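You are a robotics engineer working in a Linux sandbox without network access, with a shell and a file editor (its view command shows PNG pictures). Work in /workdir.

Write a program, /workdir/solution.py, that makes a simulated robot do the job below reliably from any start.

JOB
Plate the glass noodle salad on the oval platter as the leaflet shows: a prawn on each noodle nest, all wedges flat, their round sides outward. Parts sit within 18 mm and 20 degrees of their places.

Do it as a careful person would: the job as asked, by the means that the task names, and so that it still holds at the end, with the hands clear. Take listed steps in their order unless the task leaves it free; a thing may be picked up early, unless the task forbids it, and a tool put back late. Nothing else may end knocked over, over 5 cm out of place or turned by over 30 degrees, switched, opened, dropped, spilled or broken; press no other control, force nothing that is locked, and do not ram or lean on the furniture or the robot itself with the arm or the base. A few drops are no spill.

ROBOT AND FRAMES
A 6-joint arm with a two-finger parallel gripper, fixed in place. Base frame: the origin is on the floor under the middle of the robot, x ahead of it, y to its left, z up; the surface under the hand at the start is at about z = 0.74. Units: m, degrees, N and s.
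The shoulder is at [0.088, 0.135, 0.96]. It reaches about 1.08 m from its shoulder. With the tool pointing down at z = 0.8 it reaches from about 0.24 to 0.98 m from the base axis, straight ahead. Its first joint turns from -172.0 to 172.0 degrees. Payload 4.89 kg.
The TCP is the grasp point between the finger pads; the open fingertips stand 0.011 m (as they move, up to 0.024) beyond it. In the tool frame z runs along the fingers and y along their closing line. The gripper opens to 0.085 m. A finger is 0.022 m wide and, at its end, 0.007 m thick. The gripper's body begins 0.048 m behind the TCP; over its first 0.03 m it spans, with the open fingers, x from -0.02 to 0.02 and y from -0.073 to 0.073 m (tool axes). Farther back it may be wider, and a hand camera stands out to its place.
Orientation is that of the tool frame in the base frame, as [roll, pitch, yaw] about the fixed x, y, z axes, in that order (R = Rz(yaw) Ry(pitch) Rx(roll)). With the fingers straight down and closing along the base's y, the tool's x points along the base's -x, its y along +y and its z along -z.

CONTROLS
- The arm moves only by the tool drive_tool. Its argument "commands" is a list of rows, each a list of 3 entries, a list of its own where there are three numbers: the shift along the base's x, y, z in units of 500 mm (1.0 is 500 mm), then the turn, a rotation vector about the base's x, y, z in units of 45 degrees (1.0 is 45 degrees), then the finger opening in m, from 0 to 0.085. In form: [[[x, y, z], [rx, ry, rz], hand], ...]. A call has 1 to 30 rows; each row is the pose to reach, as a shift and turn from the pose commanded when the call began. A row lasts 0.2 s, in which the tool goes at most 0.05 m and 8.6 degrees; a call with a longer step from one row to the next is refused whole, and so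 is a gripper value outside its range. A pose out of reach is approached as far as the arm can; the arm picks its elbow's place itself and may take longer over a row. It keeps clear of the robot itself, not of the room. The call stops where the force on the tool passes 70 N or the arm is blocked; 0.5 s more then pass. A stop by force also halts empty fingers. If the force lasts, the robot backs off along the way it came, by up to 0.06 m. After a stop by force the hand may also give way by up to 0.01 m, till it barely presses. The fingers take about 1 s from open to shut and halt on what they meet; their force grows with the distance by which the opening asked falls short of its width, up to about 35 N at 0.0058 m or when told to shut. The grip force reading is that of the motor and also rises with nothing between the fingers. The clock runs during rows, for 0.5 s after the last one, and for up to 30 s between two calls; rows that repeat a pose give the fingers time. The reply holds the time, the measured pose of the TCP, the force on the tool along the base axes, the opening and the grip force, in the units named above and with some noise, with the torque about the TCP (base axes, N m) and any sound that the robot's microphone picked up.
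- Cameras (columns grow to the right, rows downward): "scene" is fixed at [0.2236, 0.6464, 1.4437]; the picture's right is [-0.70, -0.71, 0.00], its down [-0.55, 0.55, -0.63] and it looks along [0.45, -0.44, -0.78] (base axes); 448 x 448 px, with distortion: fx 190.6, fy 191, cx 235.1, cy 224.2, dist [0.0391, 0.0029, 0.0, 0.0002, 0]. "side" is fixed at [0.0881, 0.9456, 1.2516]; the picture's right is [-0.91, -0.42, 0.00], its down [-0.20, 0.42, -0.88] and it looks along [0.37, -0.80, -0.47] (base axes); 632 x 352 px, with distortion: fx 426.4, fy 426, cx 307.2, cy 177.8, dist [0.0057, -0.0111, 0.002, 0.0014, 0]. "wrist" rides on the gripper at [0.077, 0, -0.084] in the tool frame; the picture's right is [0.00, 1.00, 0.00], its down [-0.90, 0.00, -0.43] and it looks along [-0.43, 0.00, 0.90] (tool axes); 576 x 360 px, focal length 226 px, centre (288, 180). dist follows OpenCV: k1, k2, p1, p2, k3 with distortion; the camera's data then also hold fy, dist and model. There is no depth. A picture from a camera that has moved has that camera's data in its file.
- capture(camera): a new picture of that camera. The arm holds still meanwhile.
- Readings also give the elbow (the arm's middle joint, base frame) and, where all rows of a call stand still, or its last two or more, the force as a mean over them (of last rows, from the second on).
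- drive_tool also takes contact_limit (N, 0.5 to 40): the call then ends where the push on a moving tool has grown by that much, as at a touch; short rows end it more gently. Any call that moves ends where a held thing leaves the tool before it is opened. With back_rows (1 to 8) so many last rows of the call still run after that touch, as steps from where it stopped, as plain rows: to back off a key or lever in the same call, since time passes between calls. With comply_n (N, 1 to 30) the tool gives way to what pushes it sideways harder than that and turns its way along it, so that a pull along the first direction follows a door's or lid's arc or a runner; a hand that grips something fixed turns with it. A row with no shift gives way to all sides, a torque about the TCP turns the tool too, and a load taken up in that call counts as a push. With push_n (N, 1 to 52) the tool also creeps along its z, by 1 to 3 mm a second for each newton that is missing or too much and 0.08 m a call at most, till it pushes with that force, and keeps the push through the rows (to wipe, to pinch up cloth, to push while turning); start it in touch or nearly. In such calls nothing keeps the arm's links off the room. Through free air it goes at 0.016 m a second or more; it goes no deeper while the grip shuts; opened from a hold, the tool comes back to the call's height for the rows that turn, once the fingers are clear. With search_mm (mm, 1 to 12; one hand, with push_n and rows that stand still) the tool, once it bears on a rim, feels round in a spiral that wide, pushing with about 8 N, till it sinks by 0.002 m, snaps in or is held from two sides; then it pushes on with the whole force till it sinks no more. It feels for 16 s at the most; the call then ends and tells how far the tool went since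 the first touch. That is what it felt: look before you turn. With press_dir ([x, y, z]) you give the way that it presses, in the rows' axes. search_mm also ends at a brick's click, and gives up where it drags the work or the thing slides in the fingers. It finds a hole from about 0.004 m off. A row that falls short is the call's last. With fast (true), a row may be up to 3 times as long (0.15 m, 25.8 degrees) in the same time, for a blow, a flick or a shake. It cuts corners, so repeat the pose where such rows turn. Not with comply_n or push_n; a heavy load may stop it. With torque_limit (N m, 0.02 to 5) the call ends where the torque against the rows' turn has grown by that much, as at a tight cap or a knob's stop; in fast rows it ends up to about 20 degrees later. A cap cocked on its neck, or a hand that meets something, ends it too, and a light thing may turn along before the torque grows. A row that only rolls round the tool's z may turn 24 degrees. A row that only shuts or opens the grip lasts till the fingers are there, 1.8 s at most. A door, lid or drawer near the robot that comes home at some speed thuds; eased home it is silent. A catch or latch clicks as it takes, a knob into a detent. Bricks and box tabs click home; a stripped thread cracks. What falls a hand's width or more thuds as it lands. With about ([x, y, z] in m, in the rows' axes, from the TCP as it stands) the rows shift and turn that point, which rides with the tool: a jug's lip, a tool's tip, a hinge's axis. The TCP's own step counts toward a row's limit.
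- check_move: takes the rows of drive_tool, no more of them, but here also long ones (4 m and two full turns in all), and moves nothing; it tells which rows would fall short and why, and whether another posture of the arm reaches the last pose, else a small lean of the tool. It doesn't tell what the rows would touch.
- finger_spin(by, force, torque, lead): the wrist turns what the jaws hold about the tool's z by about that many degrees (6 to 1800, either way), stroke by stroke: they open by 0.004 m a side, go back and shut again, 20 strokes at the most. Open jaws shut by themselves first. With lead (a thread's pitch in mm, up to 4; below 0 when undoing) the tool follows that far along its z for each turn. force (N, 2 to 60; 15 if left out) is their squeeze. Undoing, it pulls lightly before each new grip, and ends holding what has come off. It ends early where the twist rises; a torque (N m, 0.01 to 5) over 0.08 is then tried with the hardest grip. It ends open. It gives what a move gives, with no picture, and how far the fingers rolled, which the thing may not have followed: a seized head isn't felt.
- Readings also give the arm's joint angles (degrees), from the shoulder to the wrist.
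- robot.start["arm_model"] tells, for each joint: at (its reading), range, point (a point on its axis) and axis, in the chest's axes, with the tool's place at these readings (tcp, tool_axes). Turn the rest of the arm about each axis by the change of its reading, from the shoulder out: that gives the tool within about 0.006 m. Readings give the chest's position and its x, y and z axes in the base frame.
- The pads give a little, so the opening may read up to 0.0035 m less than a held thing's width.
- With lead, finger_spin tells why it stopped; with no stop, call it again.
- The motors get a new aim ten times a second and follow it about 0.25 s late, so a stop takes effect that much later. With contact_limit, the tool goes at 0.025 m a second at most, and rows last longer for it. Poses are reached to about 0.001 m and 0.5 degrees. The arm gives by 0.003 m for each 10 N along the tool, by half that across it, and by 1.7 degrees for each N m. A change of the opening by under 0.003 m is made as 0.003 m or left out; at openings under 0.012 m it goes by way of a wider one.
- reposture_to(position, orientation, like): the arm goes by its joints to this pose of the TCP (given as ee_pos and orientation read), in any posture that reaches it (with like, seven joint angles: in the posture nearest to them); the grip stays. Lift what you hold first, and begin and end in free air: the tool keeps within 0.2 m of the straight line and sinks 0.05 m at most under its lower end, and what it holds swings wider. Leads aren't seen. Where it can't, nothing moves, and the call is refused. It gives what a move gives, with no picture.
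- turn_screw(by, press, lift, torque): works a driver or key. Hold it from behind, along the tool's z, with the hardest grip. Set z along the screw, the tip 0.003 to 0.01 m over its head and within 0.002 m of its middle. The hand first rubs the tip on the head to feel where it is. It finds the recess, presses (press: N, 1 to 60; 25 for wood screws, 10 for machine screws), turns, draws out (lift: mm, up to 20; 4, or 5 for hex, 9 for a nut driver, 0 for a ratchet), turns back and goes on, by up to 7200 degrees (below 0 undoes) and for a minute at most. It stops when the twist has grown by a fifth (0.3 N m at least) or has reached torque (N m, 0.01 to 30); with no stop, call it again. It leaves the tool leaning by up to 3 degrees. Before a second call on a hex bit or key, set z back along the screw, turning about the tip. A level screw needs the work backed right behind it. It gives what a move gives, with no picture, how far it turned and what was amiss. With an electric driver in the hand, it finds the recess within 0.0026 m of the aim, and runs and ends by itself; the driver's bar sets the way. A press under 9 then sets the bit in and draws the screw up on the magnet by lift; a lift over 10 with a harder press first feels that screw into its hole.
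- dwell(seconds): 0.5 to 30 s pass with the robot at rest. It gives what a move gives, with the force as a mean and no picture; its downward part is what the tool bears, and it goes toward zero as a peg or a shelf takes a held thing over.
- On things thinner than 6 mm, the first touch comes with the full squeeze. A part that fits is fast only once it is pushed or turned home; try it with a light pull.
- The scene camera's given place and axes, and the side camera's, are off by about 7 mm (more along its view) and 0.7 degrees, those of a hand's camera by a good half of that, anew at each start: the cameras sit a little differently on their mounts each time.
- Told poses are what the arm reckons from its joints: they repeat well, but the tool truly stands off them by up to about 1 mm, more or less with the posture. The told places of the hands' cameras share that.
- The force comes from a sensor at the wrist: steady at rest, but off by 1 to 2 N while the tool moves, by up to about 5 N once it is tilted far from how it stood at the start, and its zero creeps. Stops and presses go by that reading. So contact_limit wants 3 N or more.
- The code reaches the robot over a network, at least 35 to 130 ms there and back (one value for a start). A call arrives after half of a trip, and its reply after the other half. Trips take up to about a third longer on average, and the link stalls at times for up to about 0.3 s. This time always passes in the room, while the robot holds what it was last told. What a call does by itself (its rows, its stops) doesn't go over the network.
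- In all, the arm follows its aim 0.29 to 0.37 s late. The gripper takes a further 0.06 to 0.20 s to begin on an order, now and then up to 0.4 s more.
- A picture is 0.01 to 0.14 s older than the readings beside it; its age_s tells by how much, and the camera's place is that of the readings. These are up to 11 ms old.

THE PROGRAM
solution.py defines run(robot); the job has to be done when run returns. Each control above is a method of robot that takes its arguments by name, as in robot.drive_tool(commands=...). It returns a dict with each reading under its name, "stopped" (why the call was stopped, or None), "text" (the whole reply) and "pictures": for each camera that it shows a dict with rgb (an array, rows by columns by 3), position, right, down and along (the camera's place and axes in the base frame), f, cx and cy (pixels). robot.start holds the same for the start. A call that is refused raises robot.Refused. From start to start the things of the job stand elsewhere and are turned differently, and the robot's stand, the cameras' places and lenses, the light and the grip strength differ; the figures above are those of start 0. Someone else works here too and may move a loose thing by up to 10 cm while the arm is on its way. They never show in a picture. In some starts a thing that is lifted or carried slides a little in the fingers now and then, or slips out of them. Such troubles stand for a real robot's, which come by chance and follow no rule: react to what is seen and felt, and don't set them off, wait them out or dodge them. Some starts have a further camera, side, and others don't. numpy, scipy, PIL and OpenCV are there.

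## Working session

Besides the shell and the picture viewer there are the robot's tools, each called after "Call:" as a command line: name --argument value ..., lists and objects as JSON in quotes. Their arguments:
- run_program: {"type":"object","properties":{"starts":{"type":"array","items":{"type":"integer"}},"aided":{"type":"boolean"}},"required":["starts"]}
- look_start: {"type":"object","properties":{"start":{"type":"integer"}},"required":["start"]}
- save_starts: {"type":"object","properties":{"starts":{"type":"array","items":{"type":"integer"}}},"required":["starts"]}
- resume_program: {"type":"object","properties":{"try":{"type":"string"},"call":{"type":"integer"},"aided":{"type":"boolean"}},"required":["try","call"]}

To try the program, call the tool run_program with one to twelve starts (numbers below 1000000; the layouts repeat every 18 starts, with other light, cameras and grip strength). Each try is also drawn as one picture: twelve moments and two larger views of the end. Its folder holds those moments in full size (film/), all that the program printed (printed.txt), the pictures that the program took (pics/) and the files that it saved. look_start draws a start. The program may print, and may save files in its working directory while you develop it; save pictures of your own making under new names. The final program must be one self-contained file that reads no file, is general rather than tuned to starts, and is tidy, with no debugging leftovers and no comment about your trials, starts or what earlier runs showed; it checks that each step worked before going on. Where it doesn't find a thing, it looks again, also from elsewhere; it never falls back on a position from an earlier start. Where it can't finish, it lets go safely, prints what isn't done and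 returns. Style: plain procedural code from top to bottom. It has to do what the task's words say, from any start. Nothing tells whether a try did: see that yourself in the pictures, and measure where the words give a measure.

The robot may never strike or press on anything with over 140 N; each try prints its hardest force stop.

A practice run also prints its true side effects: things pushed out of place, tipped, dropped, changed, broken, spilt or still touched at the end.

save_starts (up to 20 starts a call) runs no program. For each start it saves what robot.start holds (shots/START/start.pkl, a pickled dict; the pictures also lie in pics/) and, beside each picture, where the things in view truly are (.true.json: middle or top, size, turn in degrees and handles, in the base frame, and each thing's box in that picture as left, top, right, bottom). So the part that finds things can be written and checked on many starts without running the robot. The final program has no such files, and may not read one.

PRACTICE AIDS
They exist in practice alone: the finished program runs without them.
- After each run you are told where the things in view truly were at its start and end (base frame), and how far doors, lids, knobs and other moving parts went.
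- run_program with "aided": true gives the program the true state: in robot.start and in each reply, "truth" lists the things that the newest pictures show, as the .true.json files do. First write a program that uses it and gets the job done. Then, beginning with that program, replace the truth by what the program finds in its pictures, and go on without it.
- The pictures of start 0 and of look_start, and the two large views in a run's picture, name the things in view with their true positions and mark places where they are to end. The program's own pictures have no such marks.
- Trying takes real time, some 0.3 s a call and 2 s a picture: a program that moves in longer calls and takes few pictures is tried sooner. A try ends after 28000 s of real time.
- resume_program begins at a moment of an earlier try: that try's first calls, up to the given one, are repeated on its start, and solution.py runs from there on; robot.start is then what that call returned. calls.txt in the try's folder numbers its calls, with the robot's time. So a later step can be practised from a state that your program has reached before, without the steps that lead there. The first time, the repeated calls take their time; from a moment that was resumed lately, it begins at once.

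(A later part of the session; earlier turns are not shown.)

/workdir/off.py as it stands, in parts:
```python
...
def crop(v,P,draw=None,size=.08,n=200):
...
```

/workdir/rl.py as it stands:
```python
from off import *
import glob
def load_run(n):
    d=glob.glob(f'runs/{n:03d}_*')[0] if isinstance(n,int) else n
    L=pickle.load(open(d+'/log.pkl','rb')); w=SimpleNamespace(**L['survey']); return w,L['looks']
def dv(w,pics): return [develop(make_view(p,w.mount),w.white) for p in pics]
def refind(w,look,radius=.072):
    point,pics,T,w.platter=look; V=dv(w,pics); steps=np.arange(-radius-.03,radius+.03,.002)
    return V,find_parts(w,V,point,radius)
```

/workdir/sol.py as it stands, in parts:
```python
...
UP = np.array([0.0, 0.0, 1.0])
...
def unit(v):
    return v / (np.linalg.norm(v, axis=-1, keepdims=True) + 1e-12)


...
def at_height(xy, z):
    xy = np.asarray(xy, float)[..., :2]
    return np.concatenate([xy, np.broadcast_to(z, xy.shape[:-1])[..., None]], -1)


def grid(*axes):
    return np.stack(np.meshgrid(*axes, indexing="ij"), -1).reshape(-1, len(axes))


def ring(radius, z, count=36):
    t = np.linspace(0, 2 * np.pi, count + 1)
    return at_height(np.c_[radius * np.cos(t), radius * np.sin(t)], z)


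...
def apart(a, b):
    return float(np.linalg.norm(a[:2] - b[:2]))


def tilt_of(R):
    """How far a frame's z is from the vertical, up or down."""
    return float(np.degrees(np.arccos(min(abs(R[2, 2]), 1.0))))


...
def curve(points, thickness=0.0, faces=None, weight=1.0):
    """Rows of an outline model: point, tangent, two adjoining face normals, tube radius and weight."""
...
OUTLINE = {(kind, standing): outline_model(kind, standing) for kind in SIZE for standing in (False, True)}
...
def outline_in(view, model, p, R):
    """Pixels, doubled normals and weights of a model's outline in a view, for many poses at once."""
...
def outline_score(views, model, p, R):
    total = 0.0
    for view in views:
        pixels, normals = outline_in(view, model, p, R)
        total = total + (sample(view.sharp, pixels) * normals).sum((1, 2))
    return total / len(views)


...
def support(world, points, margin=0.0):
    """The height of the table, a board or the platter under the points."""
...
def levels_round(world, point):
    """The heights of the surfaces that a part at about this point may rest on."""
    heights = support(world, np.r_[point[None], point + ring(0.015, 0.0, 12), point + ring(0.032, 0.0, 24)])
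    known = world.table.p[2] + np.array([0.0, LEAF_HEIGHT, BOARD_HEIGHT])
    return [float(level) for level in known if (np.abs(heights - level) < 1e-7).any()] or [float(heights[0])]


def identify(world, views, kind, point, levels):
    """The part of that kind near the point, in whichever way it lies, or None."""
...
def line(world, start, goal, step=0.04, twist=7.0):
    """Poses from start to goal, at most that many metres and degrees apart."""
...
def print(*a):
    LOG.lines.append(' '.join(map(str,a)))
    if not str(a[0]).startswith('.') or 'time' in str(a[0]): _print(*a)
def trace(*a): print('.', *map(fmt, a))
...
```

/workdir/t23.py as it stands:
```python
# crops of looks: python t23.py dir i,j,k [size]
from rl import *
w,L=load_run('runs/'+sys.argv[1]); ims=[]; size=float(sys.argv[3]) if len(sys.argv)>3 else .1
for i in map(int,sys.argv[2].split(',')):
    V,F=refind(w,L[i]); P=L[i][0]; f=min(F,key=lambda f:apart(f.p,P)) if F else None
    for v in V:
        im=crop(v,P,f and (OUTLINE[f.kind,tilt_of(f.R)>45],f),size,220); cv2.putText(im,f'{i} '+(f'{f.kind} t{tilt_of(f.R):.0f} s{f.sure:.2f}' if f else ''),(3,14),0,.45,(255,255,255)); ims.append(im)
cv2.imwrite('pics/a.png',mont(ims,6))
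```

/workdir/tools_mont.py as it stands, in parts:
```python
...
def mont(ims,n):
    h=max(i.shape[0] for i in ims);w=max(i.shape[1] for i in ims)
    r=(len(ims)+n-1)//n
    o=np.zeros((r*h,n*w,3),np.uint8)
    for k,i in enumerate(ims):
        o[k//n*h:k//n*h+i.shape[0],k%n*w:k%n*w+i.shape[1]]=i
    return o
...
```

```bash
cd /workdir && sed -n 4,110p runs/014_start22/trace.txt | grep -v "^. platter" | cut -c1-380
```

```text
. stock onion[417, 671, 747] y-7 t0 s1.68 err[-1, 0, 1],1,t0 | nest[600, 289, 763] y0 t0 s1.65 err[-1, 1, 0],0,t0 | tomato[466, 626, 747] y116 t0 s1.53 err[-2, 0, 1],0,t0 | onion[194, 672, 757] y55 t0 s1.48 err[-1, 0, 1],1,t0 | tomato[245, 643, 757] y-28 t0 s1.47 err[-1, 1, 1],0,t0 | tomato[278, 322, 747] y-170 t0 s1.47 err[0, 0, 1],-0,t0 | prawn[632, 195, 757] y-43 t0 s1.43 er
. table [45.1688, -0.2261, 0.5697, -0.6565, 0.7494] boards ['[0.305, 0.2305]', '[0.308, 0.19]'] leaflet [0.543, 0.6399, 0.7401]
. step ('nest', -0.058, 0.0, 0) 1 69.5
. look0 nest[339, 255, 753] y0 t0 s1.58 err[-2, -1, 0],-0,t0
. plan nest cost 1.7 width 0.0518 entry 0.0648 snug False lean 0 rel [-0.0, -0.0, 0.0127] goal [0.3696, 0.4918, 0.7596] 
. down None [-0.4776, -0.9238, -0.1543] [0.0, 0.3, 0.1]
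. grip 0.051 0.0516 [0.5]
. grip 0.0506 0.0513 [1.8]
. held nest None f2.5 true [-2.1, 0.0, 0.7] y8 t0
. held nest None f1.5 true [-2.8, -0.4, 0.8] y9 t0
. placed [0.5192, -0.3449, 0.5] None [-0.5, 0.1, -0.6] 1.6
. look1 nest[371, 494, 759] y0 t0 s1.77 err[-1, 1, 0],-0,t0
. step ('nest', 0.0, 0.0, 0) 1 135.4
. look2 nest[600, 288, 763] y0 t0 s2.14 err[-1, 0, 0],0,t0
. plan nest cost 1.7 width 0.0518 entry 0.0648 snug False lean 0 rel [-0.0, -0.0, 0.0127] goal [0.4128, 0.4532, 0.7596] 
. down None [0.4292, -0.1142, 0.6457] [0.0, 0.4, 0.1]
. grip 0.051 0.0513 [0.9]
. held nest None f0.9 true [-1.1, 0.1, -1.3] y-35 t0
. held nest 0.33 f0.1 []
. placed [0.0, 0.2, -0.2739] None [-0.3, 0.8, -0.1] 0.1
The nest did not get to its place.
. look3 nest[371, 493, 759] y0 t0 s2.00 err[-1, 0, 0],-0,t0
. look4 
. look5 nest[568, 320, 770] y1 t16 s1.12 err[-2, 1, 4],-0,t99
. step ('nest', 0.0, 0.0, 0) 2 173.7
. look6 
The nest is not where it seemed to be.
. look7 nest[568, 320, 770] y1 t17 s0.81 err[-2, 1, 4],-0,t99 | prawn[633, 195, 757] y-42 t0 s1.57 err[0, 1, 0],3,t0
. step ('nest', 0.0, 0.0, 0) 3 182.0
. look8 nest[803, 268, 759] y-1 t16 s1.56 err[-2, 1, -1],0,t17
. plan nest cost 1.7 width 0.0520 entry 0.0650 snug False lean 16 rel [-0.0, 0.0, 0.0126] goal [0.4128, 0.4532, 0.7596] 
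. down None [0.7877, -0.0594, 0.0989] [-0.8, 0.4, -0.4]
. grip 0.0512 0.0516 [1.4]
. held nest None f0.7 true [-1.1, 0.2, -0.6] y-142 t17
. held nest None f0.9 true [-1.1, 0.5, -0.9] y-142 t2
. placed [0.3103, -0.0539, 0.1847] None [-0.5, 0.8, -0.7] 1.1
. look9 nest[414, 454, 759] y0 t0 s1.65 err[0, 1, 0],0,t0 | nest[371, 494, 759] y0 t0 s1.82 err[-1, 1, 0],-0,t0
. step ('nest', 0.058, 0.0, 0) 1 216.0
Looking for another nest.
. look10 nest[414, 452, 759] y0 t0 s1.96 err[0, -1, 0],0,t0
. stock nest[371, 494, 759] y0 t0 s1.77 err[-1, 1, 0],-0,t0 | nest[414, 454, 759] y0 t0 s1.65 err[0, 1, 0],0,t0 | bowl[713, 51, 752] y0 t0 s1.80 | lime[707, 164, 757] y-61 t0 s1.48 err[0, 1, 1],1,t0 | tomato[246, 643, 757] y-28 t0 s1.47 err[0, 1, 1],0,t0 | prawn[633, 195, 757] y-46 t0 s1.45 err[0, 1, 0],-1,t0 | lime[816, 104, 747] y-94 t0 s1.43 | prawn[644, 23, 747] y-73 t0 s1.
. look11 nest[568, 320, 770] y1 t17 s0.84 err[-2, 1, 4],-0,t99
The nest is not where it seemed to be.
. look12 nest[567, 320, 770] y1 t17 s0.87 err[-3, 1, 4],-0,t99 | prawn[632, 195, 757] y-45 t0 s1.63 err[-1, 1, 0],0,t0
. step ('nest', 0.058, 0.0, 0) 2 276.2
Looking for another nest.
. look13 nest[414, 452, 759] y0 t0 s1.86 err[0, -1, 0],0,t0 | lime[422, 350, 753] y-161 t0 s0.76
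. stock nest[371, 494, 759] y0 t0 s1.77 err[-1, 1, 0],-0,t0 | nest[414, 454, 759] y0 t0 s1.65 err[0, 1, 0],0,t0 | bowl[713, 50, 752] y0 t0 s1.86 | lime[816, 104, 747] y-93 t0 s1.42 | onion[195, 672, 757] y54 t0 s1.42 err[0, 0, 1],0,t0 | prawn[644, 23, 747] y-72 t0 s1.40 err[-1, 0, 0],5,t0 | prawn[632, 195, 757] y-44 t0 s1.40 err[-1, 1, 0],1,t0 | tomato[192, 589, 757] y-61 t0 s1
. look14 
The nest is not where it seemed to be.
. look15 nest[567, 320, 770] y1 t17 s0.81 err[-3, 1, 4],-0,t99 | prawn[633, 195, 757] y-45 t0 s1.66 err[0, 1, 0],0,t0
. step ('nest', 0.058, 0.0, 0) 3 339.7
Looking for another nest.
. look16 nest[413, 453, 759] y0 t0 s1.87 err[-1, 0, 0],0,t0 | lime[424, 351, 753] y-150 t0 s0.77
. stock nest[371, 494, 759] y0 t0 s1.77 err[-1, 1, 0],-0,t0 | nest[414, 454, 759] y0 t0 s1.65 err[0, 1, 0],0,t0 | bowl[713, 51, 752] y0 t0 s1.87 | tomato[246, 643, 757] y-28 t0 s1.48 err[0, 1, 1],-0,t0 | lime[816, 103, 747] y-95 t0 s1.44 | tomato[467, 626, 747] y117 t0 s1.42 err[-1, 0, 1],1,t0 | onion[417, 672, 747] y-7 t0 s1.41 err[-1, 1, 1],1,t0 | prawn[644, 23, 747] y-73 t0 
. look17 prawn[644, 22, 747] y-77 t0 s1.46 err[-1, -1, 0],0,t0 | bowl[711, 52, 752] y0 t0 s1.50
. look18 prawn[499, 77, 747] y98 t0 s1.46 err[0, 1, 0],-0,t0 | prawn[632, 195, 757] y-38 t0 s1.45 err[-1, 1, 0],7,t0
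. look19 tomato[278, 321, 747] y-170 t0 s1.67 err[0, -1, 1],0,t0
. look20 tomato[278, 322, 747] y-169 t0 s1.54 err[0, 0, 1],1,t0 | nest[373, 494, 759] y0 t0 s1.45 err[1, 1, 0],-0,t0
. look21 onion[51, 618, 757] y37 t0 s1.52 err[-1, 0, 1],2,t0 | onion[128, 652, 757] y-45 t0 s1.30 err[-1, 0, 1],-0,t0 | tomato[191, 589, 757] y-63 t0 s1.47 err[-1, 1, 1],-1,t0
. look22 onion[51, 619, 757] y35 t0 s1.62 err[-1, 1, 1],-0,t0
. look23 lime[816, 102, 747] y-95 t0 s1.38 | bowl[713, 52, 752] y0 t0 s1.46 | lime[707, 162, 757] y-63 t0 s1.59 err[0, -1, 1],-1,t0
. look24 prawn[632, 195, 757] y-44 t0 s1.66 err[-1, 1, 0],1,t0 | lime[706, 163, 757] y-61 t0 s1.75 err[-1, 0, 1],1,t0
. look25 nest[414, 453, 759] y0 t0 s1.62 err[0, 0, 0],0,t0 | nest[569, 319, 762] y2 t22 s1.18 err[-1, 0, -4],-0,t99 | nest[371, 494, 759] y0 t0 s1.28 err[-1, 1, 0],-0,t0
. look26 nest[567, 321, 770] y1 t17 s0.71 err[-3, 2, 4],-0,t99
. plan nest cost 1.7 width 0.0518 entry 0.0648 snug False lean 22 rel [-0.0, 0.0, 0.0127] goal [0.456, 0.4145, 0.7596] 
. down None [-0.271, 0.2678, -0.1964] [0.9, -0.5, 0.2]
. grip 0.051 0.0521 [1.2]
. held nest None f0.9 true [-2.4, -0.8, -2.4] y163 t100
. held nest None f1.5 true [-2.3, -1.6, -2.8] y147 t122
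. placed [0.5196, -0.2506, 0.6284] None [-0.3, -0.5, 0.2] 0.0
. look27 nest[413, 453, 759] y0 t0 s2.14 err[-1, 0, 0],0,t0
The nest did not get to its place.
. look28 nest[462, 414, 759] y0 t0 s0.82 err[4, 1, -11],-0,t117 | nest[413, 453, 759] y0 t0 s1.96 err[-1, 0, 0],0,t0
. look29 
. look30 
. step ('nest', 0.058, 0.0, 0) 4 485.0
Looking for another nest.
. look31 nest[413, 453, 759] y0 t0 s1.87 err[-1, 0, 0],0,t0
. stock nest[371, 494, 759] y0 t0 s1.77 err[-1, 1, 0],-0,t0 | nest[414, 453, 759] y0 t0 s1.62 err[0, 0, 0],0,t0 | bowl[713, 50, 752] y0 t0 s1.76 | tomato[246, 643, 757] y-28 t0 s1.50 err[0, 1, 1],-0,t0 | prawn[633, 195, 757] y-44 t0 s1.44 err[0, 1, 0],1,t0 | onion[417, 672, 747] y-7 t0 s1.41 err[-1, 1, 1],1,t0 | prawn[644, 23, 747] y-74 t0 s1.39 err[-1, 0, 0],3,t0 | tomato[467,
. step ('prawn', 0.058, 0.0, 80) 1 515.1
. look32 prawn[632, 194, 757] y-44 t0 s1.54 err[-1, 0, 0],1,t0
. plan prawn cost 2.1 width 0.0398 entry 0.0528 snug False lean 0 rel [-0.0005, 0.0006, 0.0178] goal [0.4593, 0.4147, 0.7791] 
. down None [0.1439, 0.1207, -0.0154] [-0.2, -0.1, 0.0]
. grip 0.0398 0.0405 [0.0]
. grip 0.0394 0.0392 [0.0]
. grip 0.039 0.0392 [0.0]
. grip 0.0386 0.0383 [0.8]
. held prawn None f1.0 true [-0.5, 0.4, 0.1] y-1 t0
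. held prawn None f1.1 true [-0.2, 0.9, -0.6] y-1 t6
. short stopped in row 3: the force on the tool changed by as much as was asked; the commanded pose now lies on the row's line, as far along as the tool got [0.4588, 0.4151, 0.8186] [0.0, -0.3, -0.3] 0.0389 0.8 575.1 [-0.0002, -0.0003, -0.0218] [32.6, 26.0, 0.0, 109.9, 136.0, 89.8, -5.7] []
. placed [0.2197, 0.2635, 21.7533] stopped in row 3: the force on the tool changed by as much as was asked; the commanded pose now lies on the row's line, as far along as the tool got [0.0, -0.3, -0.3] 0.8
. look33 prawn[499, 380, 753] y59 t0F s1.41 err[0, 1, 0],-2,t180 | nest[414, 453, 759] y0 t0 s1.58 err[0, 0, 0],0,t0
The prawn did not get to its place.
. look34 prawn[498, 380, 753] y58 t0F s1.42 err[-1, 1, 0],-3,t180 | nest[414, 453, 759] y0 t0 s1.69 err[0, 0, 0],0,t0
. look35 prawn[498, 379, 753] y61 t0F s1.36 err[-1, 0, 0],-0,t180
. look36 
. look37 lime[706, 163, 757] y-61 t0 s1.49 err[-1, 0, 1],1,t0
. step ('prawn', 0.058, 0.0, 80) 2 596.4
. look38 prawn[499, 380, 753] y60 t0F s1.42 err[0, 1, 0],-1,t180
. plan prawn cost 2.2 width 0.0398 entry 0.0528 snug False lean 0 rel [-0.0005, -0.0006, 0.0198] goal [0.456, 0.4145, 0.7791] 
. down None [-0.2476, 0.5216, -0.1154] [-0.4, -0.2, 0.4]
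. grip 0.0398 0.0405 [0.0]
```

```bash
cd /workdir && export OMP_NUM_THREADS=1 OPENBLAS_NUM_THREADS=1; python t23.py 014_start22 5,6,11,26,27,28,33,38,32 .11; for s in 25 28 33 34 19; do echo == $s; grep -B9 -A4 "did not\|is not where" runs/014_start$s/trace.txt | grep -v "^. platter" | cut -c1-230; done
```

```text
== 25
. look25 tomato[510, 107, 752] y87 t0 s1.57 err[0, 1, 0],1,t0 | tomato[512, 159, 752] y87 t0 s1.40 err[0, 1, 0],1,t0 | prawn[563, 71, 779] y18 t0 s1.27 err[-1, 1, 0],33,t0 | prawn[574, 129, 779] y-46 t0 s1.57 err[0, 1, 0],9,t0
. step ('tomato', 0.078, -0.056, 180) 1 724.5
. look26 tomato[374, 444, 746] y-77 t0 s1.72 err[0, 1, 0],0,t0
. plan tomato cost 7.0 width 0.0250 entry 0.0380 snug True lean 0 rel [-0.0035, -0.0001, 0.0279] goal [0.5097, 0.0537, 0.7527] 
. down None [-0.1887, -0.6564, -1.9] [-0.8, -0.1, 1.4]
. grip 0.0246 0.0248 [0.6]
. grip 0.0242 0.0253 [0.9]
. held tomato -0.12 f0.0 []
. placed [0.6, 0.0, -0.2647] None [-0.6, 0.3, 1.4] 0.0
The tomato did not come up.
. look27 tomato[375, 445, 746] y-76 t0 s1.72 err[1, 2, 0],1,t0
. step ('tomato', 0.078, -0.056, 180) 2 764.4
. look28 tomato[375, 445, 746] y-76 t0 s1.74 err[1, 2, 0],1,t0
. plan tomato cost 10.0 width 0.0250 entry 0.0380 snug True lean 0 rel [-0.0035, -0.0001, 0.0279] goal [0.5097, 0.0537, 0.7527] 
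== 28
. placed [-0.4022, -0.0416, 0.1] None [-0.1, 0.2, -0.2] 0.2
. look15 onion[385, 668, 752] y-50 t0 s1.33 err[0, -1, 0],-0,t0 | onion[350, 704, 752] y-52 t0 s1.42 err[1, -2, 0],-2,t0 | prawn[355, 609, 779] y-16 t0 s1.62 err[0, -2, 0],-4,t0
. step ('onion', 0.026, 0.06, 0) 1 447.8
. look16 onion[-12, 683, 754] y9 t15 s1.86 err[0, -1, 0],-0,t18
. plan onion cost 1.3 width 0.0210 entry 0.0340 snug False lean 15 rel [0.0005, -0.0001, 0.0198] goal [0.419, 0.6288, 0.7526] 
. down None [-0.6593, 0.1613, -0.2616] [-0.7, 0.1, -0.4]
. grip 0.0206 0.0211 [0.8]
. held onion 0.53 f0.0 []
. placed [0.1, 0.5, 0.0832] None [-0.9, 0.4, -0.3] 0.1
The onion did not come up.
. look17 onion[-12, 683, 753] y9 t15 s1.73 err[0, -1, -1],-0,t17
. step ('onion', 0.026, 0.06, 0) 2 479.2
. look18 onion[-12, 683, 753] y9 t14 s1.81 err[0, -1, -1],-0,t17
. plan onion cost 4.8 width 0.0210 entry 0.0340 snug False lean 14 rel [0.0005, -0.0001, 0.0223] goal [0.419, 0.6288, 0.7526] 
== 33
. plan prawn cost 2.3 width 0.0398 entry 0.0528 snug False lean 13 rel [-0.0005, 0.0006, 0.0198] goal [0.5916, 0.0711, 0.7781] 
. down None [0.2439, -0.4674, -0.4317] [-0.1, 1.2, 0.4]
. grip 0.0398 0.0403 [0.1]
. grip 0.0394 0.0392 [0.1]
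. grip 0.039 0.0392 [0.1]
. grip 0.0386 0.0385 [0.5]
. grip 0.0382 0.0389 [0.6]
. held prawn 0.36 f0.0 []
. placed [-0.1, -0.1, 0.0371] None [-0.1, 1.1, 0.0] 0.1
The prawn did not come up.
. look9 prawn[417, -207, 746] y164 t0 s1.32 err[-2, 1, -1],2,t0
. step ('prawn', 0.0, 0.0, 40) 2 322.1
. look10 prawn[418, -207, 746] y163 t0 s1.28 err[-1, 1, -1],1,t0
. plan prawn cost 5.5 width 0.0396 entry 0.0526 snug False lean 0 rel [-0.0012, 0.0004, 0.0178] goal [0.5916, 0.0711, 0.7781] 
== 34
. placed [0.3853, 0.1577, 0.2] None [0.3, 0.0, -0.5] 1.1
. look1 nest[382, 168, 759] y0 t0 s1.64 err[0, 1, 0],0,t0
. step ('nest', 0.0, 0.0, 0) 1 139.4
. look2 nest[291, -331, 759] y-1 t14 s1.76 err[0, 1, -1],0,t18
. plan nest cost 1.7 width 0.0520 entry 0.0650 snug False lean 14 rel [-0.0, 0.0, 0.0126] goal [0.4315, 0.1375, 0.7595] 
. down None [0.1104, -0.3388, 0.4963] [0.2, -0.6, 0.5]
. grip 0.0512 0.0519 [1.2]
. held nest 0.33 f0.1 []
. placed [0.2, 0.3, 0.0317] None [0.3, 0.0, 0.0] 0.0
The nest did not come up.
. look3 nest[291, -331, 759] y-0 t14 s1.62 err[0, 1, -1],0,t18
. step ('nest', 0.0, 0.0, 0) 2 171.6
. look4 nest[292, -329, 759] y-1 t14 s1.52 err[1, 3, -1],0,t18
. plan nest cost 1.7 width 0.0520 entry 0.0650 snug False lean 14 rel [-0.0, 0.0, 0.0126] goal [0.4315, 0.1375, 0.7595] 
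== 19
. grip 0.0508 0.0513 [0.1]
. grip 0.0504 0.0508 [1.0]
. held nest None f0.8 true [0.6, 0.5, 0.2] y-148 t0
. held nest None f0.7 true [0.1, 0.1, -0.6] y-147 t1
. placed [0.5099, 0.1684, -0.3] None [-0.2, -0.1, 0.4] 1.0
. look3 nest[363, 507, 759] y0 t0 s1.60 err[1, 1, 0],0,t0 | nest[321, 547, 759] y0 t0 s2.01 err[1, 1, 0],0,t0
. step ('nest', 0.058, 0.0, 0) 1 180.8
. look4 nest[595, 79, 753] y0 t0 s1.73 err[1, 0, 0],0,t0
The nest is not where it seemed to be.
. look5 nest[596, 78, 753] y0 t0 s1.48 err[2, -1, 0],0,t0 | lime[602, 197, 756] y-61 t0 s1.61 err[1, -1, 0],1,t0 | prawn[513, 233, 757] y-129 t0 s1.30 err[2, 1, 0],-4,t0 | prawn[736, 189, 747] y30 t0 s1.14 err[2, -2, 0],7,t0
. step ('nest', 0.058, 0.0, 0) 2 190.9
. look6 nest[596, 78, 753] y0 t0 s1.53 err[2, -1, 0],0,t0
. plan nest cost 1.7 width 0.0520 entry 0.0650 snug False lean 0 rel [-0.0, 0.0, 0.0126] goal [0.4036, 0.4665, 0.7592] 
```

View /workdir/pics/a.png

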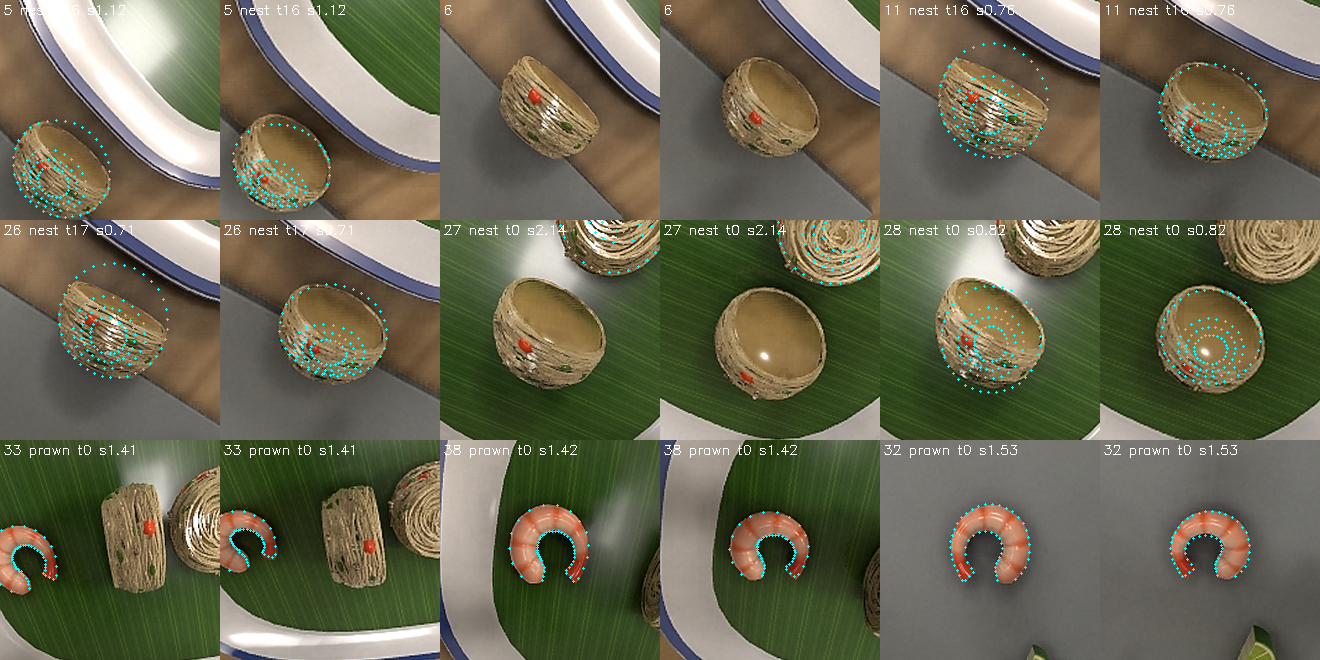

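```bash
cd /workdir && export OMP_NUM_THREADS=1 OPENBLAS_NUM_THREADS=1; grep -n "prawn', -0.058" -A16 runs/014_start31/trace.txt | grep -v "^.*\. platter\|grip" | cut -c1-330 | head -30; grep -n "prawn\[5[01]., 1[6-8]" runs/014_start31/trace.txt | cut -c1-60; python t23.py 014_start20 34 .11; cp pics/a.png pics/b.png
```

```text
76:. step ('prawn', -0.058, 0.0, 0) 1 359.0
77-. look12 prawn[504, -359, 746] y-57 t0 s1.47 err[0, 0, -1],1,t0
78-. plan prawn cost 2.5 width 0.0397 entry 0.0527 snug False lean 0 rel [-0.0009, 0.0008, 0.0178] goal [0.508, 0.1732, 0.7783] 
79-. down None [0.2553, 0.2501, -0.0174] [-0.3, 0.1, -0.3]
88-. held prawn None f1.5 true [0.3, -0.0, -0.1] y0 t0
89-. held prawn None f1.6 true [-0.3, -1.1, 0.1] y-0 t1
91-. placed [-0.3083, -0.8784, 0.5533] None [0.3, 0.0, 0.3] 1.6
92-. look13 prawn[508, 172, 778] y-89 t0 s1.75 err[-2, 0, -1],0,t0 | prawn[506, 114, 778] y-48 t0 s1.63 err[-1, 0, -1],2,t0
--
225:. step ('prawn', -0.058, 0.0, 0) 2 918.2
226-Looking for another prawn.
227-. look42 prawn[508, 172, 778] y-88 t0 s1.71 err[-2, 0, -1],1,t0 | bowl[503, 229, 757] y0 t0 s1.41 | onion[562, 196, 752] y-89 t0 s1.76 err[-1, -1, 0],0,t0 | prawn[506, 114, 778] y-48 t0 s1.74 err[-1, 0, -1],2,t0 | tomato[449, 192, 752] y92 t0 s1.72 err[-2, 0, 0],1,t0 | onion[567, 144, 752] y-88 t0 s1.75 err[-1, 0, 0],1,t0 | 
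228-. look43 tomato[450, 191, 752] y91 t0 s1.66 err[-1, -1, 0],0,t0 | bowl[506, 228, 757] y0 t0 s1.56 | prawn[509, 172, 778] y-86 t0 s1.67 err[-1, 0, -1],3,t0 | tomato[447, 139, 752] y91 t0 s1.71 err[0, 0, 0],-0,t0 | prawn[507, 114, 778] y-51 t0 s1.41 err[0, 0, -1],-1,t0
229-. look44 onion[562, 196, 752] y-88 t0 s1.71 err[-1, -1, 0],1,t0 | bowl[506, 228, 757] y0 t0 s1.59 | prawn[509, 172, 778] y-86 t0 s1.72 err[-1, 0, -1],3,t0 | onion[567, 144, 752] y-88 t0 s1.78 err[-1, 0, 0],1,t0 | prawn[507, 114, 778] y-49 t0 s1.41 err[0, 0, -1],1,t0
230-. look45 prawn[506, 114, 778] y-48 t0 s1.49 err[-1, 0, -1],2,t0 | tomato[446, 138, 752] y91 t0 s1.68 err[-1, -1, 0],-0,t0 | tomato[448, 87, 752] y92 t0 s1.68 err[-1, 0, 0],1,t0 | lime[432, 109, 752] y30 t0 s0.77 | prawn[510, 57, 778] y-12 t0 s1.56 err[-1, 0, -1],-2,t0 | tomato[449, 191, 752] y91 t0 s1.75 err[-2, -1, 0],0,t0 
231-. look46 onion[567, 144, 752] y-88 t0 s1.71 err[-1, 0, 0],1,t0 | prawn[506, 114, 778] y-53 t0 s1.54 err[-1, 0, -1],-3,t0 | onion[569, 91, 752] y-88 t0 s1.76 err[-1, 0, 0],1,t0 | nest[505, 169, 758] y0 t0 s1.26 err[-2, -4, -1],0,t0 | prawn[510, 56, 778] y-11 t0 s1.62 err[-1, -1, -1],-1,t0 | onion[562, 196, 752] y-88 t0 s1.72 
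232-. look47 tomato[454, 35, 752] y92 t0 s1.53 err[-1, 0, 0],1,t0 | lime[488, -3, 752] y-179 t0 s1.69 | prawn[509, 52, 778] y-4 t0F s1.04 err[-2, -5, -1],6,t0 | tomato[448, 86, 752] y92 t0 s1.74 err[-1, -1, 0],1,t0
233-. look48 onion[566, 37, 752] y-88 t0 s1.75 err[-1, 0, 0],1,t0 | lime[534, -3, 752] y-179 t0 s1.67 err[-1, 0, 0],0,t0 | prawn[514, 61, 752] y-7 t0F s0.76 err[3, 4, -27],3,t0 | lime[488, -3, 752] y-178 t0 s1.82 | onion[569, 90, 752] y-89 t0 s1.74 err[-1, -1, 0],0,t0
234:. step ('prawn', -0.058, 0.0, 0) 3 953.2
235-Looking for another prawn.
236-. look49 prawn[508, 172, 778] y-88 t0 s1.65 err[-2, 0, -1],1,t0 | bowl[503, 230, 757] y0 t0 s1.26 | onion[562, 196, 752] y-89 t0 s1.74 err[-1, -1, 0],0,t0 | prawn[506, 114, 778] y-48 t0 s1.30 err[-1, 0, -1],2,t0 | tomato[450, 192, 752] y91 t0 s1.71 err[-1, 0, 0],-0,t0 | onion[567, 144, 752] y-88 t0 s1.77 err[-1, 0, 0],1,t0 |
237-. look50 tomato[450, 191, 752] y91 t0 s1.66 err[-1, -1, 0],0,t0 | bowl[506, 228, 757] y0 t0 s1.53 | prawn[508, 172, 778] y-86 t0 s1.70 err[-2, 0, -1],3,t0 | tomato[447, 139, 752] y91 t0 s1.76 err[0, 0, 0],0,t0 | prawn[506, 114, 778] y-46 t0 s1.42 err[-1, 0, -1],4,t0
238-. look51 onion[562, 197, 752] y-88 t0 s1.75 err[-1, 0, 0],1,t0 | bowl[506, 228, 757] y0 t0 s1.53 | prawn[509, 172, 778] y-87 t0 s1.60 err[-1, 0, -1],2,t0 | onion[568, 144, 752] y-88 t0 s1.75 err[0, 0, 0],1,t0 | prawn[507, 114, 778] y-51 t0 s1.45 err[0, 0, -1],-1,t0
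239-. look52 prawn[506, 114, 778] y-46 t0 s1.49 err[-1, 0, -1],4,t0 | tomato[446, 139, 752] y91 t0 s1.69 err[-1, 0, 0],-0,t0 | tomato[448, 87, 752] y92 t0 s1.63 err[-1, 0, 0],1,t0 | lime[431, 108, 752] y34 t0 s0.76 | nest[504, 167, 758] y0 t0 s0.76 err[-3, -6, -1],0,t0 | prawn[507, 174, 778] y153 t0F s0.78 err[-3, 2, -1],-118,t0
240-. look53 onion[567, 144, 752] y-89 t0 s1.72 err[-1, 0, 0],0,t0 | prawn[506, 114, 778] y-54 t0 s1.56 err[-1, 0, -1],-4,t0 | onion[570, 91, 752] y-89 t0 s1.75 err[0, 0, 0],0,t0 | nest[506, 173, 758] y0 t0 s0.97 err[-1, 0, -1],0,t0 | prawn[510, 56, 778] y-12 t0 s1.58 err[-1, -1, -1],-2,t0 | onion[562, 196, 752] y-88 t0 s1.72 er
241-. look54 tomato[454, 35, 752] y92 t0 s1.51 err[-1, 0, 0],1,t0 | lime[488, -3, 752] y-179 t0 s1.72 | prawn[509, 52, 778] y-6 t0F s0.99 err[-2, -5, -1],4,t0 | tomato[448, 86, 752] y92 t0 s1.65 err[-1, -1, 0],1,t0
242-. look55 onion[566, 37, 752] y-89 t0 s1.81 err[-1, 0, 0],0,t0 | lime[534, -3, 752] y-178 t0 s1.67 err[-1, 0, 0],1,t0 | lime[488, -3, 752] y-179 t0 s1.85 | onion[569, 90, 752] y-88 t0 s1.72 err[-1, -1, 0],1,t0 | nest[505, 110, 758] y0 t0 s0.98 err[-3, -5, -1],-0,t0
243:. step ('prawn', -0.058, 0.0, 0) 4 988.4
244-Looking for another prawn.
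245-. look56 prawn[508, 172, 778] y-88 t0 s1.62 err[-2, 0, -1],1,t0 | nest[505, 172, 758] y0 t0 s0.90 err[-2, -1, -1],0,t0 | bowl[504, 229, 757] y0 t0 s1.30 | onion[562, 196, 752] y-89 t0 s1.70 err[-1, -1, 0],0,t0 | prawn[506, 114, 778] y-48 t0 s1.57 err[-1, 0, -1],2,t0 | tomato[450, 191, 752] y91 t0 s1.72 err[-1, -1, 0],0,t0 | 
92:. look13 prawn[508, 172, 778] y-89 t0 s1.75 err[-2, 0, -1
102:. look15 onion[562, 197, 752] y-88 t0 s1.60 err[-1, 0, 0
114:. look17 onion[567, 144, 752] y-88 t0 s1.53 err[-1, 0, 0
218:. look35 bowl[505, 228, 757] y0 t0 s1.22 | prawn[509, 17
219:. look36 tomato[450, 191, 752] y92 t0 s1.63 err[-1, -1, 
220:. look37 onion[562, 196, 752] y-88 t0 s1.64 err[-1, -1, 
227:. look42 prawn[508, 172, 778] y-88 t0 s1.71 err[-2, 0, -
228:. look43 tomato[450, 191, 752] y91 t0 s1.66 err[-1, -1, 
229:. look44 onion[562, 196, 752] y-88 t0 s1.71 err[-1, -1, 
236:. look49 prawn[508, 172, 778] y-88 t0 s1.65 err[-2, 0, -
237:. look50 tomato[450, 191, 752] y91 t0 s1.66 err[-1, -1, 
238:. look51 onion[562, 197, 752] y-88 t0 s1.75 err[-1, 0, 0
239:. look52 prawn[506, 114, 778] y-46 t0 s1.49 err[-1, 0, -
245:. look56 prawn[508, 172, 778] y-88 t0 s1.62 err[-2, 0, -
246:. look57 tomato[450, 191, 752] y92 t0 s1.63 err[-1, -1, 
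247:. look58 onion[562, 197, 752] y-89 t0 s1.75 err[-1, 0, 0
```

```bash
cd /workdir && export OMP_NUM_THREADS=1 OPENBLAS_NUM_THREADS=1; cat > t31.py <<'E'
# whole pictures of looks: python t31.py dir i,j
from rl import *
w,L=load_run('runs/'+sys.argv[1]); ims=[]
for i in map(int,sys.argv[2].split(',')):
    V,F=refind(w,L[i],.084)
    for v in V:
        im=v.picture['rgb'][...,::-1].copy()
        for f in F:
            px,nn=outline_in(v,OUTLINE[f.kind,tilt_of(f.R)>45],f.p[None],f.R[None])
            for q in px[0][np.abs(nn[0]).sum(1)>0][::2]: cv2.circle(im,tuple(np.round(q).astype(int)),0,(255,255,0),-1)
        cv2.putText(im,str(i),(3,14),0,.45,(255,255,255)); ims.append(im)
cv2.imwrite('pics/a.png',mont(ims,2))
E
python t31.py 014_start31 46,47; python - <<'E'
import cv2,numpy as np
a=cv2.imread('/workdir/pics/a.png'); b=cv2.imread('/workdir/pics/b.png')[:, :a.shape[1]]
cv2.imwrite('/workdir/pics/a.png',np.vstack([a,np.pad(b,((0,0),(0,a.shape[1]-b.shape[1]),(0,0)))]))
E
```

```text
(no output)
```

View /workdir/pics/a.png

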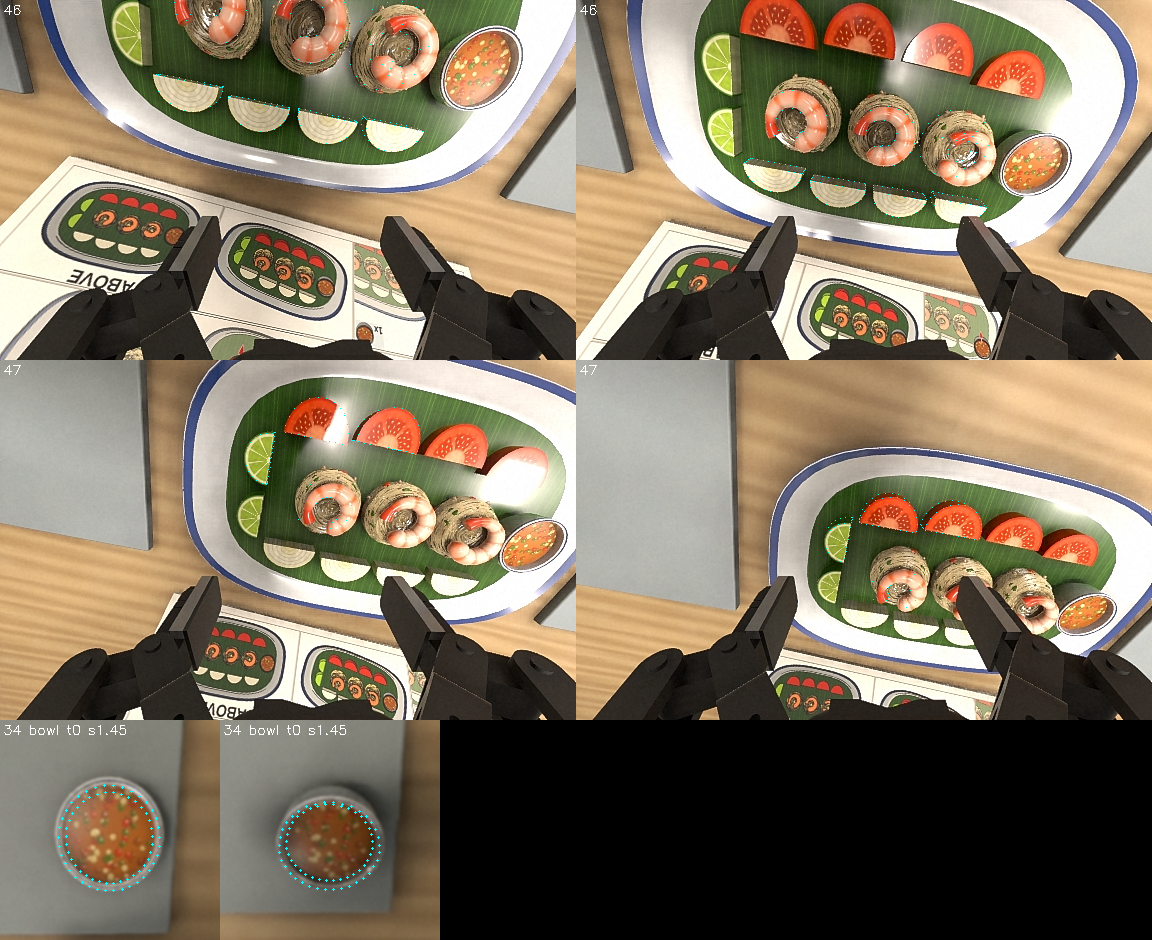

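```bash
cd /workdir && export OMP_NUM_THREADS=1 OPENBLAS_NUM_THREADS=1; cat > t32.py <<'E'
from rl import *
M=[]; ims=[]
rs=np.arange(.017,.030,.0004); zs=np.arange(.010,.040,.001)
for d in sorted(glob.glob('runs/014_*')+glob.glob('runs/011_*')):
    w,L=load_run(d); tr=open(d+'/trace.txt').read().split('\n')
    for l in tr:
        if l.startswith('. look') and l.split()[2:] and l.split()[2].startswith('bowl'):
            i=int(l.split()[1][4:]); point,pics,T,w.platter=L[i]; V=dv(w,pics)
            f=identify(w,V,'bowl',point,levels_round(w,point))
            if f is None or apart(f.p,point)>.01 or tilt_of(f.R)>2: continue
            z0=support(w,f.p[None])[0]
            S=np.zeros((len(rs),len(zs)))
            dxy=grid(np.arange(-.006,.0061,.0007),np.arange(-.006,.0061,.0007))
            for a,r in enumerate(rs):
                m=curve(ring(r,0.0))
                for b,z in enumerate(zs):
                    P=at_height(f.p[:2]+dxy,z0+z); S[a,b]=outline_score(V,m,P,np.tile(np.eye(3),(len(P),1,1))).max()
            M.append(S); 
            pk=[(rs[a]*1e3,zs[b]*1e3,S[a,b]) for a,b in zip(*np.where((S==ndimage.maximum_filter(S,(3,7)))&(S>.4)))]
            print(d[5:],i,np.round(z0,3),np.round(sorted(pk,key=lambda q:-q[2])[:4],2).tolist(),flush=True)
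            if len(ims)<12: ims+=[crop(v,f.p+.012*UP,(OUTLINE['bowl',False],f),.08,300) for v in V]
            break
S=np.mean(M,0); print(np.round(zs*1e3)[::2]); 
for r,row in zip(rs,S): print(round(r*1e3,1),np.round(row[::2]*100).astype(int))
cv2.imwrite('pics/a.png',mont(ims,4))
E
python t32.py
```

```text
011_start18 57 0.746 [[22.2, 22.0, 0.67], [23.4, 14.0, 0.65], [25.8, 22.0, 0.59], [22.6, 29.0, 0.56]]
011_start27 34 0.75 [[22.2, 23.0, 0.66], [23.4, 14.0, 0.59], [27.0, 14.0, 0.54], [23.8, 23.0, 0.54]]
011_start30 32 0.749 [[22.2, 23.0, 0.73], [25.4, 24.0, 0.6], [23.4, 15.0, 0.59], [27.4, 13.0, 0.55]]
011_start35 49 0.745 [[22.2, 23.0, 0.66], [25.8, 20.0, 0.62], [23.4, 14.0, 0.58], [22.2, 29.0, 0.55]]
014_start19 34 0.75 [[22.2, 24.0, 0.63], [23.4, 15.0, 0.53], [25.0, 10.0, 0.52], [24.2, 21.0, 0.52]]
014_start20 35 0.746 [[21.4, 25.0, 0.71], [25.8, 23.0, 0.68], [24.2, 23.0, 0.63], [23.0, 15.0, 0.63]]
014_start22 202 0.74 [[22.2, 23.0, 0.63], [24.2, 21.0, 0.58], [23.4, 16.0, 0.57], [25.0, 22.0, 0.56]]
014_start23 32 0.739 [[21.8, 24.0, 0.71], [25.8, 22.0, 0.67], [23.4, 14.0, 0.6], [27.4, 13.0, 0.6]]
014_start25 34 0.75 [[21.8, 25.0, 0.73], [23.0, 16.0, 0.7], [25.4, 25.0, 0.56], [23.8, 23.0, 0.56]]
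014_start28 34 0.74 [[22.2, 24.0, 0.74], [25.4, 24.0, 0.68], [23.4, 15.0, 0.63], [23.4, 25.0, 0.59]]
014_start29 32 0.739 [[25.4, 23.0, 0.67], [22.2, 24.0, 0.67], [22.2, 18.0, 0.62], [27.0, 15.0, 0.59]]
014_start31 34 0.739 [[22.2, 23.0, 0.75], [25.4, 23.0, 0.64], [23.4, 15.0, 0.59], [24.2, 10.0, 0.57]]
014_start32 32 0.75 [[22.2, 23.0, 0.72], [25.4, 24.0, 0.69], [23.0, 17.0, 0.62], [23.8, 25.0, 0.6]]
014_start33 34 0.739 [[22.2, 23.0, 0.64], [23.4, 16.0, 0.6], [22.6, 17.0, 0.6], [24.2, 12.0, 0.59]]
014_start34 35 0.746 [[22.2, 22.0, 0.59], [22.6, 27.0, 0.54], [23.4, 13.0, 0.54], [24.6, 11.0, 0.54]]
[10. 12. 14. 16. 18. 20. 22. 24. 26. 28. 30. 32. 34. 36. 38.]
17.0 [22 23 23 25 26 26 26 26 26 26 26 27 27 27 27]
17.4 [23 23 25 26 27 26 26 26 27 27 28 28 28 28 28]
17.8 [24 24 25 26 27 27 27 27 28 28 30 30 30 29 30]
18.2 [24 25 25 27 28 28 28 29 30 30 31 32 32 31 31]
18.6 [25 25 26 28 28 29 29 30 31 32 34 35 33 33 32]
19.0 [25 26 28 28 29 29 31 32 34 35 36 36 35 34 33]
19.4 [26 27 28 29 30 31 33 35 36 37 38 37 38 37 37]
19.8 [28 28 29 31 33 34 35 37 38 40 39 39 41 41 42]
20.2 [29 30 31 33 35 35 37 40 41 41 41 44 45 43 37]
20.6 [31 33 34 35 37 38 41 44 44 46 46 48 45 39 36]
21.0 [33 35 36 38 39 42 46 47 50 51 52 47 42 39 37]
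21.4 [35 37 39 41 43 48 49 53 58 54 49 46 44 40 37]
21.8 [36 39 42 44 49 52 53 64 58 50 49 48 44 40 36]
22.2 [38 42 45 48 53 53 62 64 51 51 50 48 44 38 35]
22.6 [41 44 47 53 53 55 59 52 51 52 50 46 41 38 36]
23.0 [43 46 53 57 53 52 51 52 53 52 47 43 41 38 36]
23.4 [45 52 58 56 49 50 52 54 53 48 44 43 42 38 33]
23.8 [48 55 55 49 49 51 54 54 49 45 45 45 41 34 30]
24.2 [53 52 49 49 50 53 53 49 46 46 47 43 36 31 29]
24.6 [49 48 49 49 52 51 48 50 48 46 42 36 32 29 27]
25.0 [48 50 50 52 50 47 50 52 50 42 36 33 31 28 26]
25.4 [48 49 51 48 46 50 54 56 44 37 34 32 29 27 24]
25.8 [48 49 47 46 48 52 55 47 38 34 32 30 27 25 23]
26.2 [47 45 46 48 49 50 45 39 35 33 31 28 26 24 22]
26.6 [45 46 48 50 47 44 39 36 34 31 29 26 24 22 21]
27.0 [45 47 51 47 42 38 37 34 31 29 27 25 23 21 20]
27.4 [44 48 48 41 38 36 35 32 29 27 25 23 22 21 19]
27.8 [45 45 40 38 36 34 32 31 28 26 24 22 21 19 18]
28.2 [42 39 38 36 34 32 30 29 27 25 23 22 20 19 17]
28.6 [38 37 36 34 32 30 29 27 25 23 22 20 19 17 16]
29.0 [36 36 34 32 30 29 28 26 24 23 21 20 18 17 16]
29.4 [35 34 32 30 28 27 26 25 23 22 20 19 17 16 15]
29.8 [34 32 30 28 27 26 25 23 22 20 19 18 17 16 15]
```

View /workdir/pics/a.png

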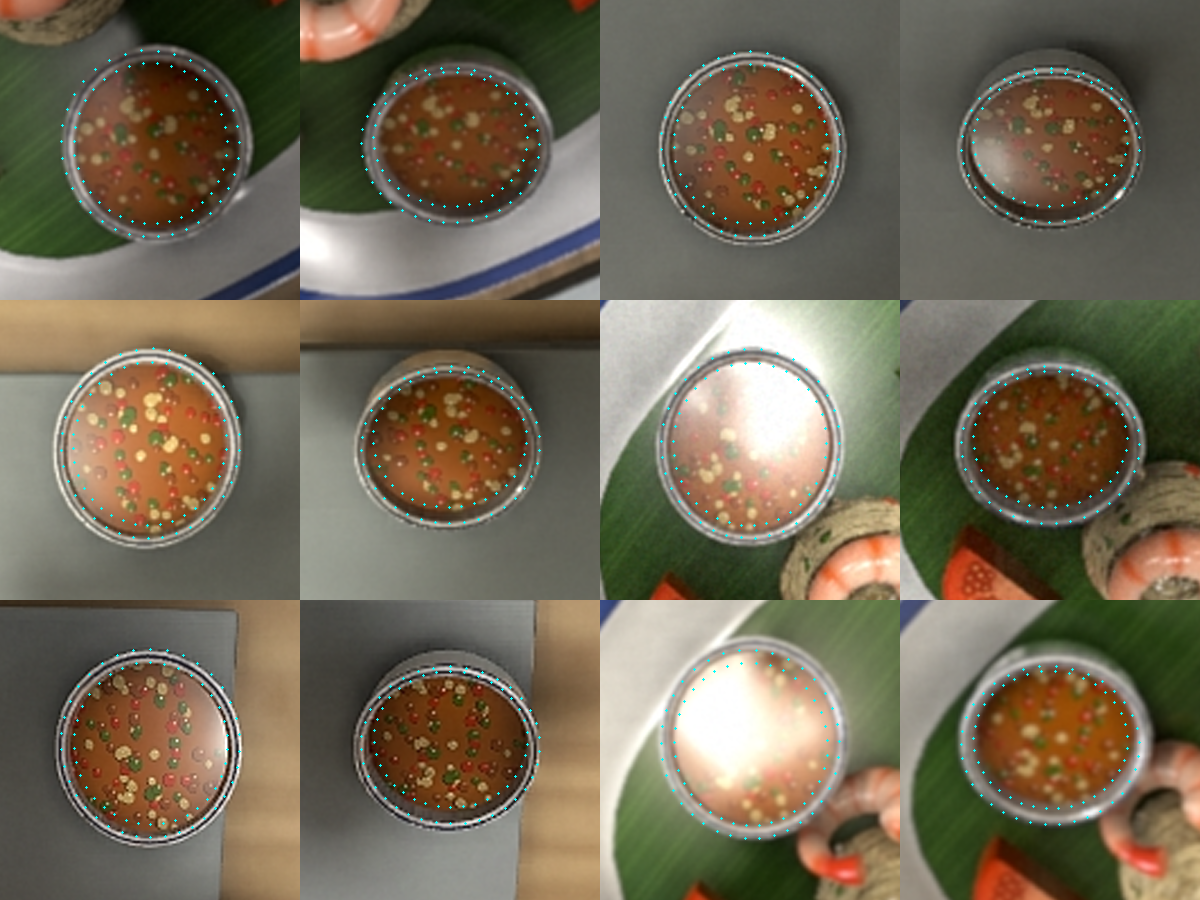

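```bash
cd /workdir && export OMP_NUM_THREADS=1 OPENBLAS_NUM_THREADS=1; cat > t33.py <<'E'
from rl import *
w,L=load_run('runs/014_start22'); ims=[]
for i in (33,34,38,27):
    point,pics,T,w.platter=L[i]; V=dv(w,pics)
    t=[t for t in T if 'nest' in t['name'] and t['tilt']>45][0]; print(i,t)
    for v in V:
        P=np.array(t['centre']); im=crop(v,P,None,.07,350)
        for k in range(0,350,50): cv2.line(im,(k,345),(k,350),(255,255,255)); cv2.line(im,(0,k),(5,k),(255,255,255))
        print('  sight',np.round(unit(P-v.at),2)); ims.append(im)
cv2.imwrite('pics/a.png',mont(ims,4))
E
python t33.py
```

```text
33 {'name': 'glass noodle nest', 'centre': [0.45, 0.422, 0.771], 'size': [0.052, 0.051, 0.026], 'yaw': -133.0, 'tilt': 90, 'foot_top_z': [0.74, 0.802]}
  sight [ 0.01  0.08 -1.  ]
  sight [ 0.3   0.31 -0.9 ]
34 {'name': 'glass noodle nest', 'centre': [0.45, 0.422, 0.771], 'size': [0.052, 0.051, 0.026], 'yaw': -133.0, 'tilt': 90, 'foot_top_z': [0.74, 0.802]}
  sight [-0.02  0.05 -1.  ]
  sight [ 0.3   0.31 -0.9 ]
38 {'name': 'glass noodle nest', 'centre': [0.45, 0.422, 0.771], 'size': [0.052, 0.051, 0.026], 'yaw': -133.0, 'tilt': 90, 'foot_top_z': [0.74, 0.802]}
  sight [-0.27  0.36 -0.89]
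  sight [-0.06  0.64 -0.76]
27 {'name': 'glass noodle nest', 'centre': [0.458, 0.413, 0.77], 'size': [0.052, 0.051, 0.026], 'yaw': 162.0, 'tilt': 117, 'foot_top_z': [0.737, 0.804]}
  sight [ 0.1  -0.05 -0.99]
  sight [ 0.49 -0.13 -0.86]
```

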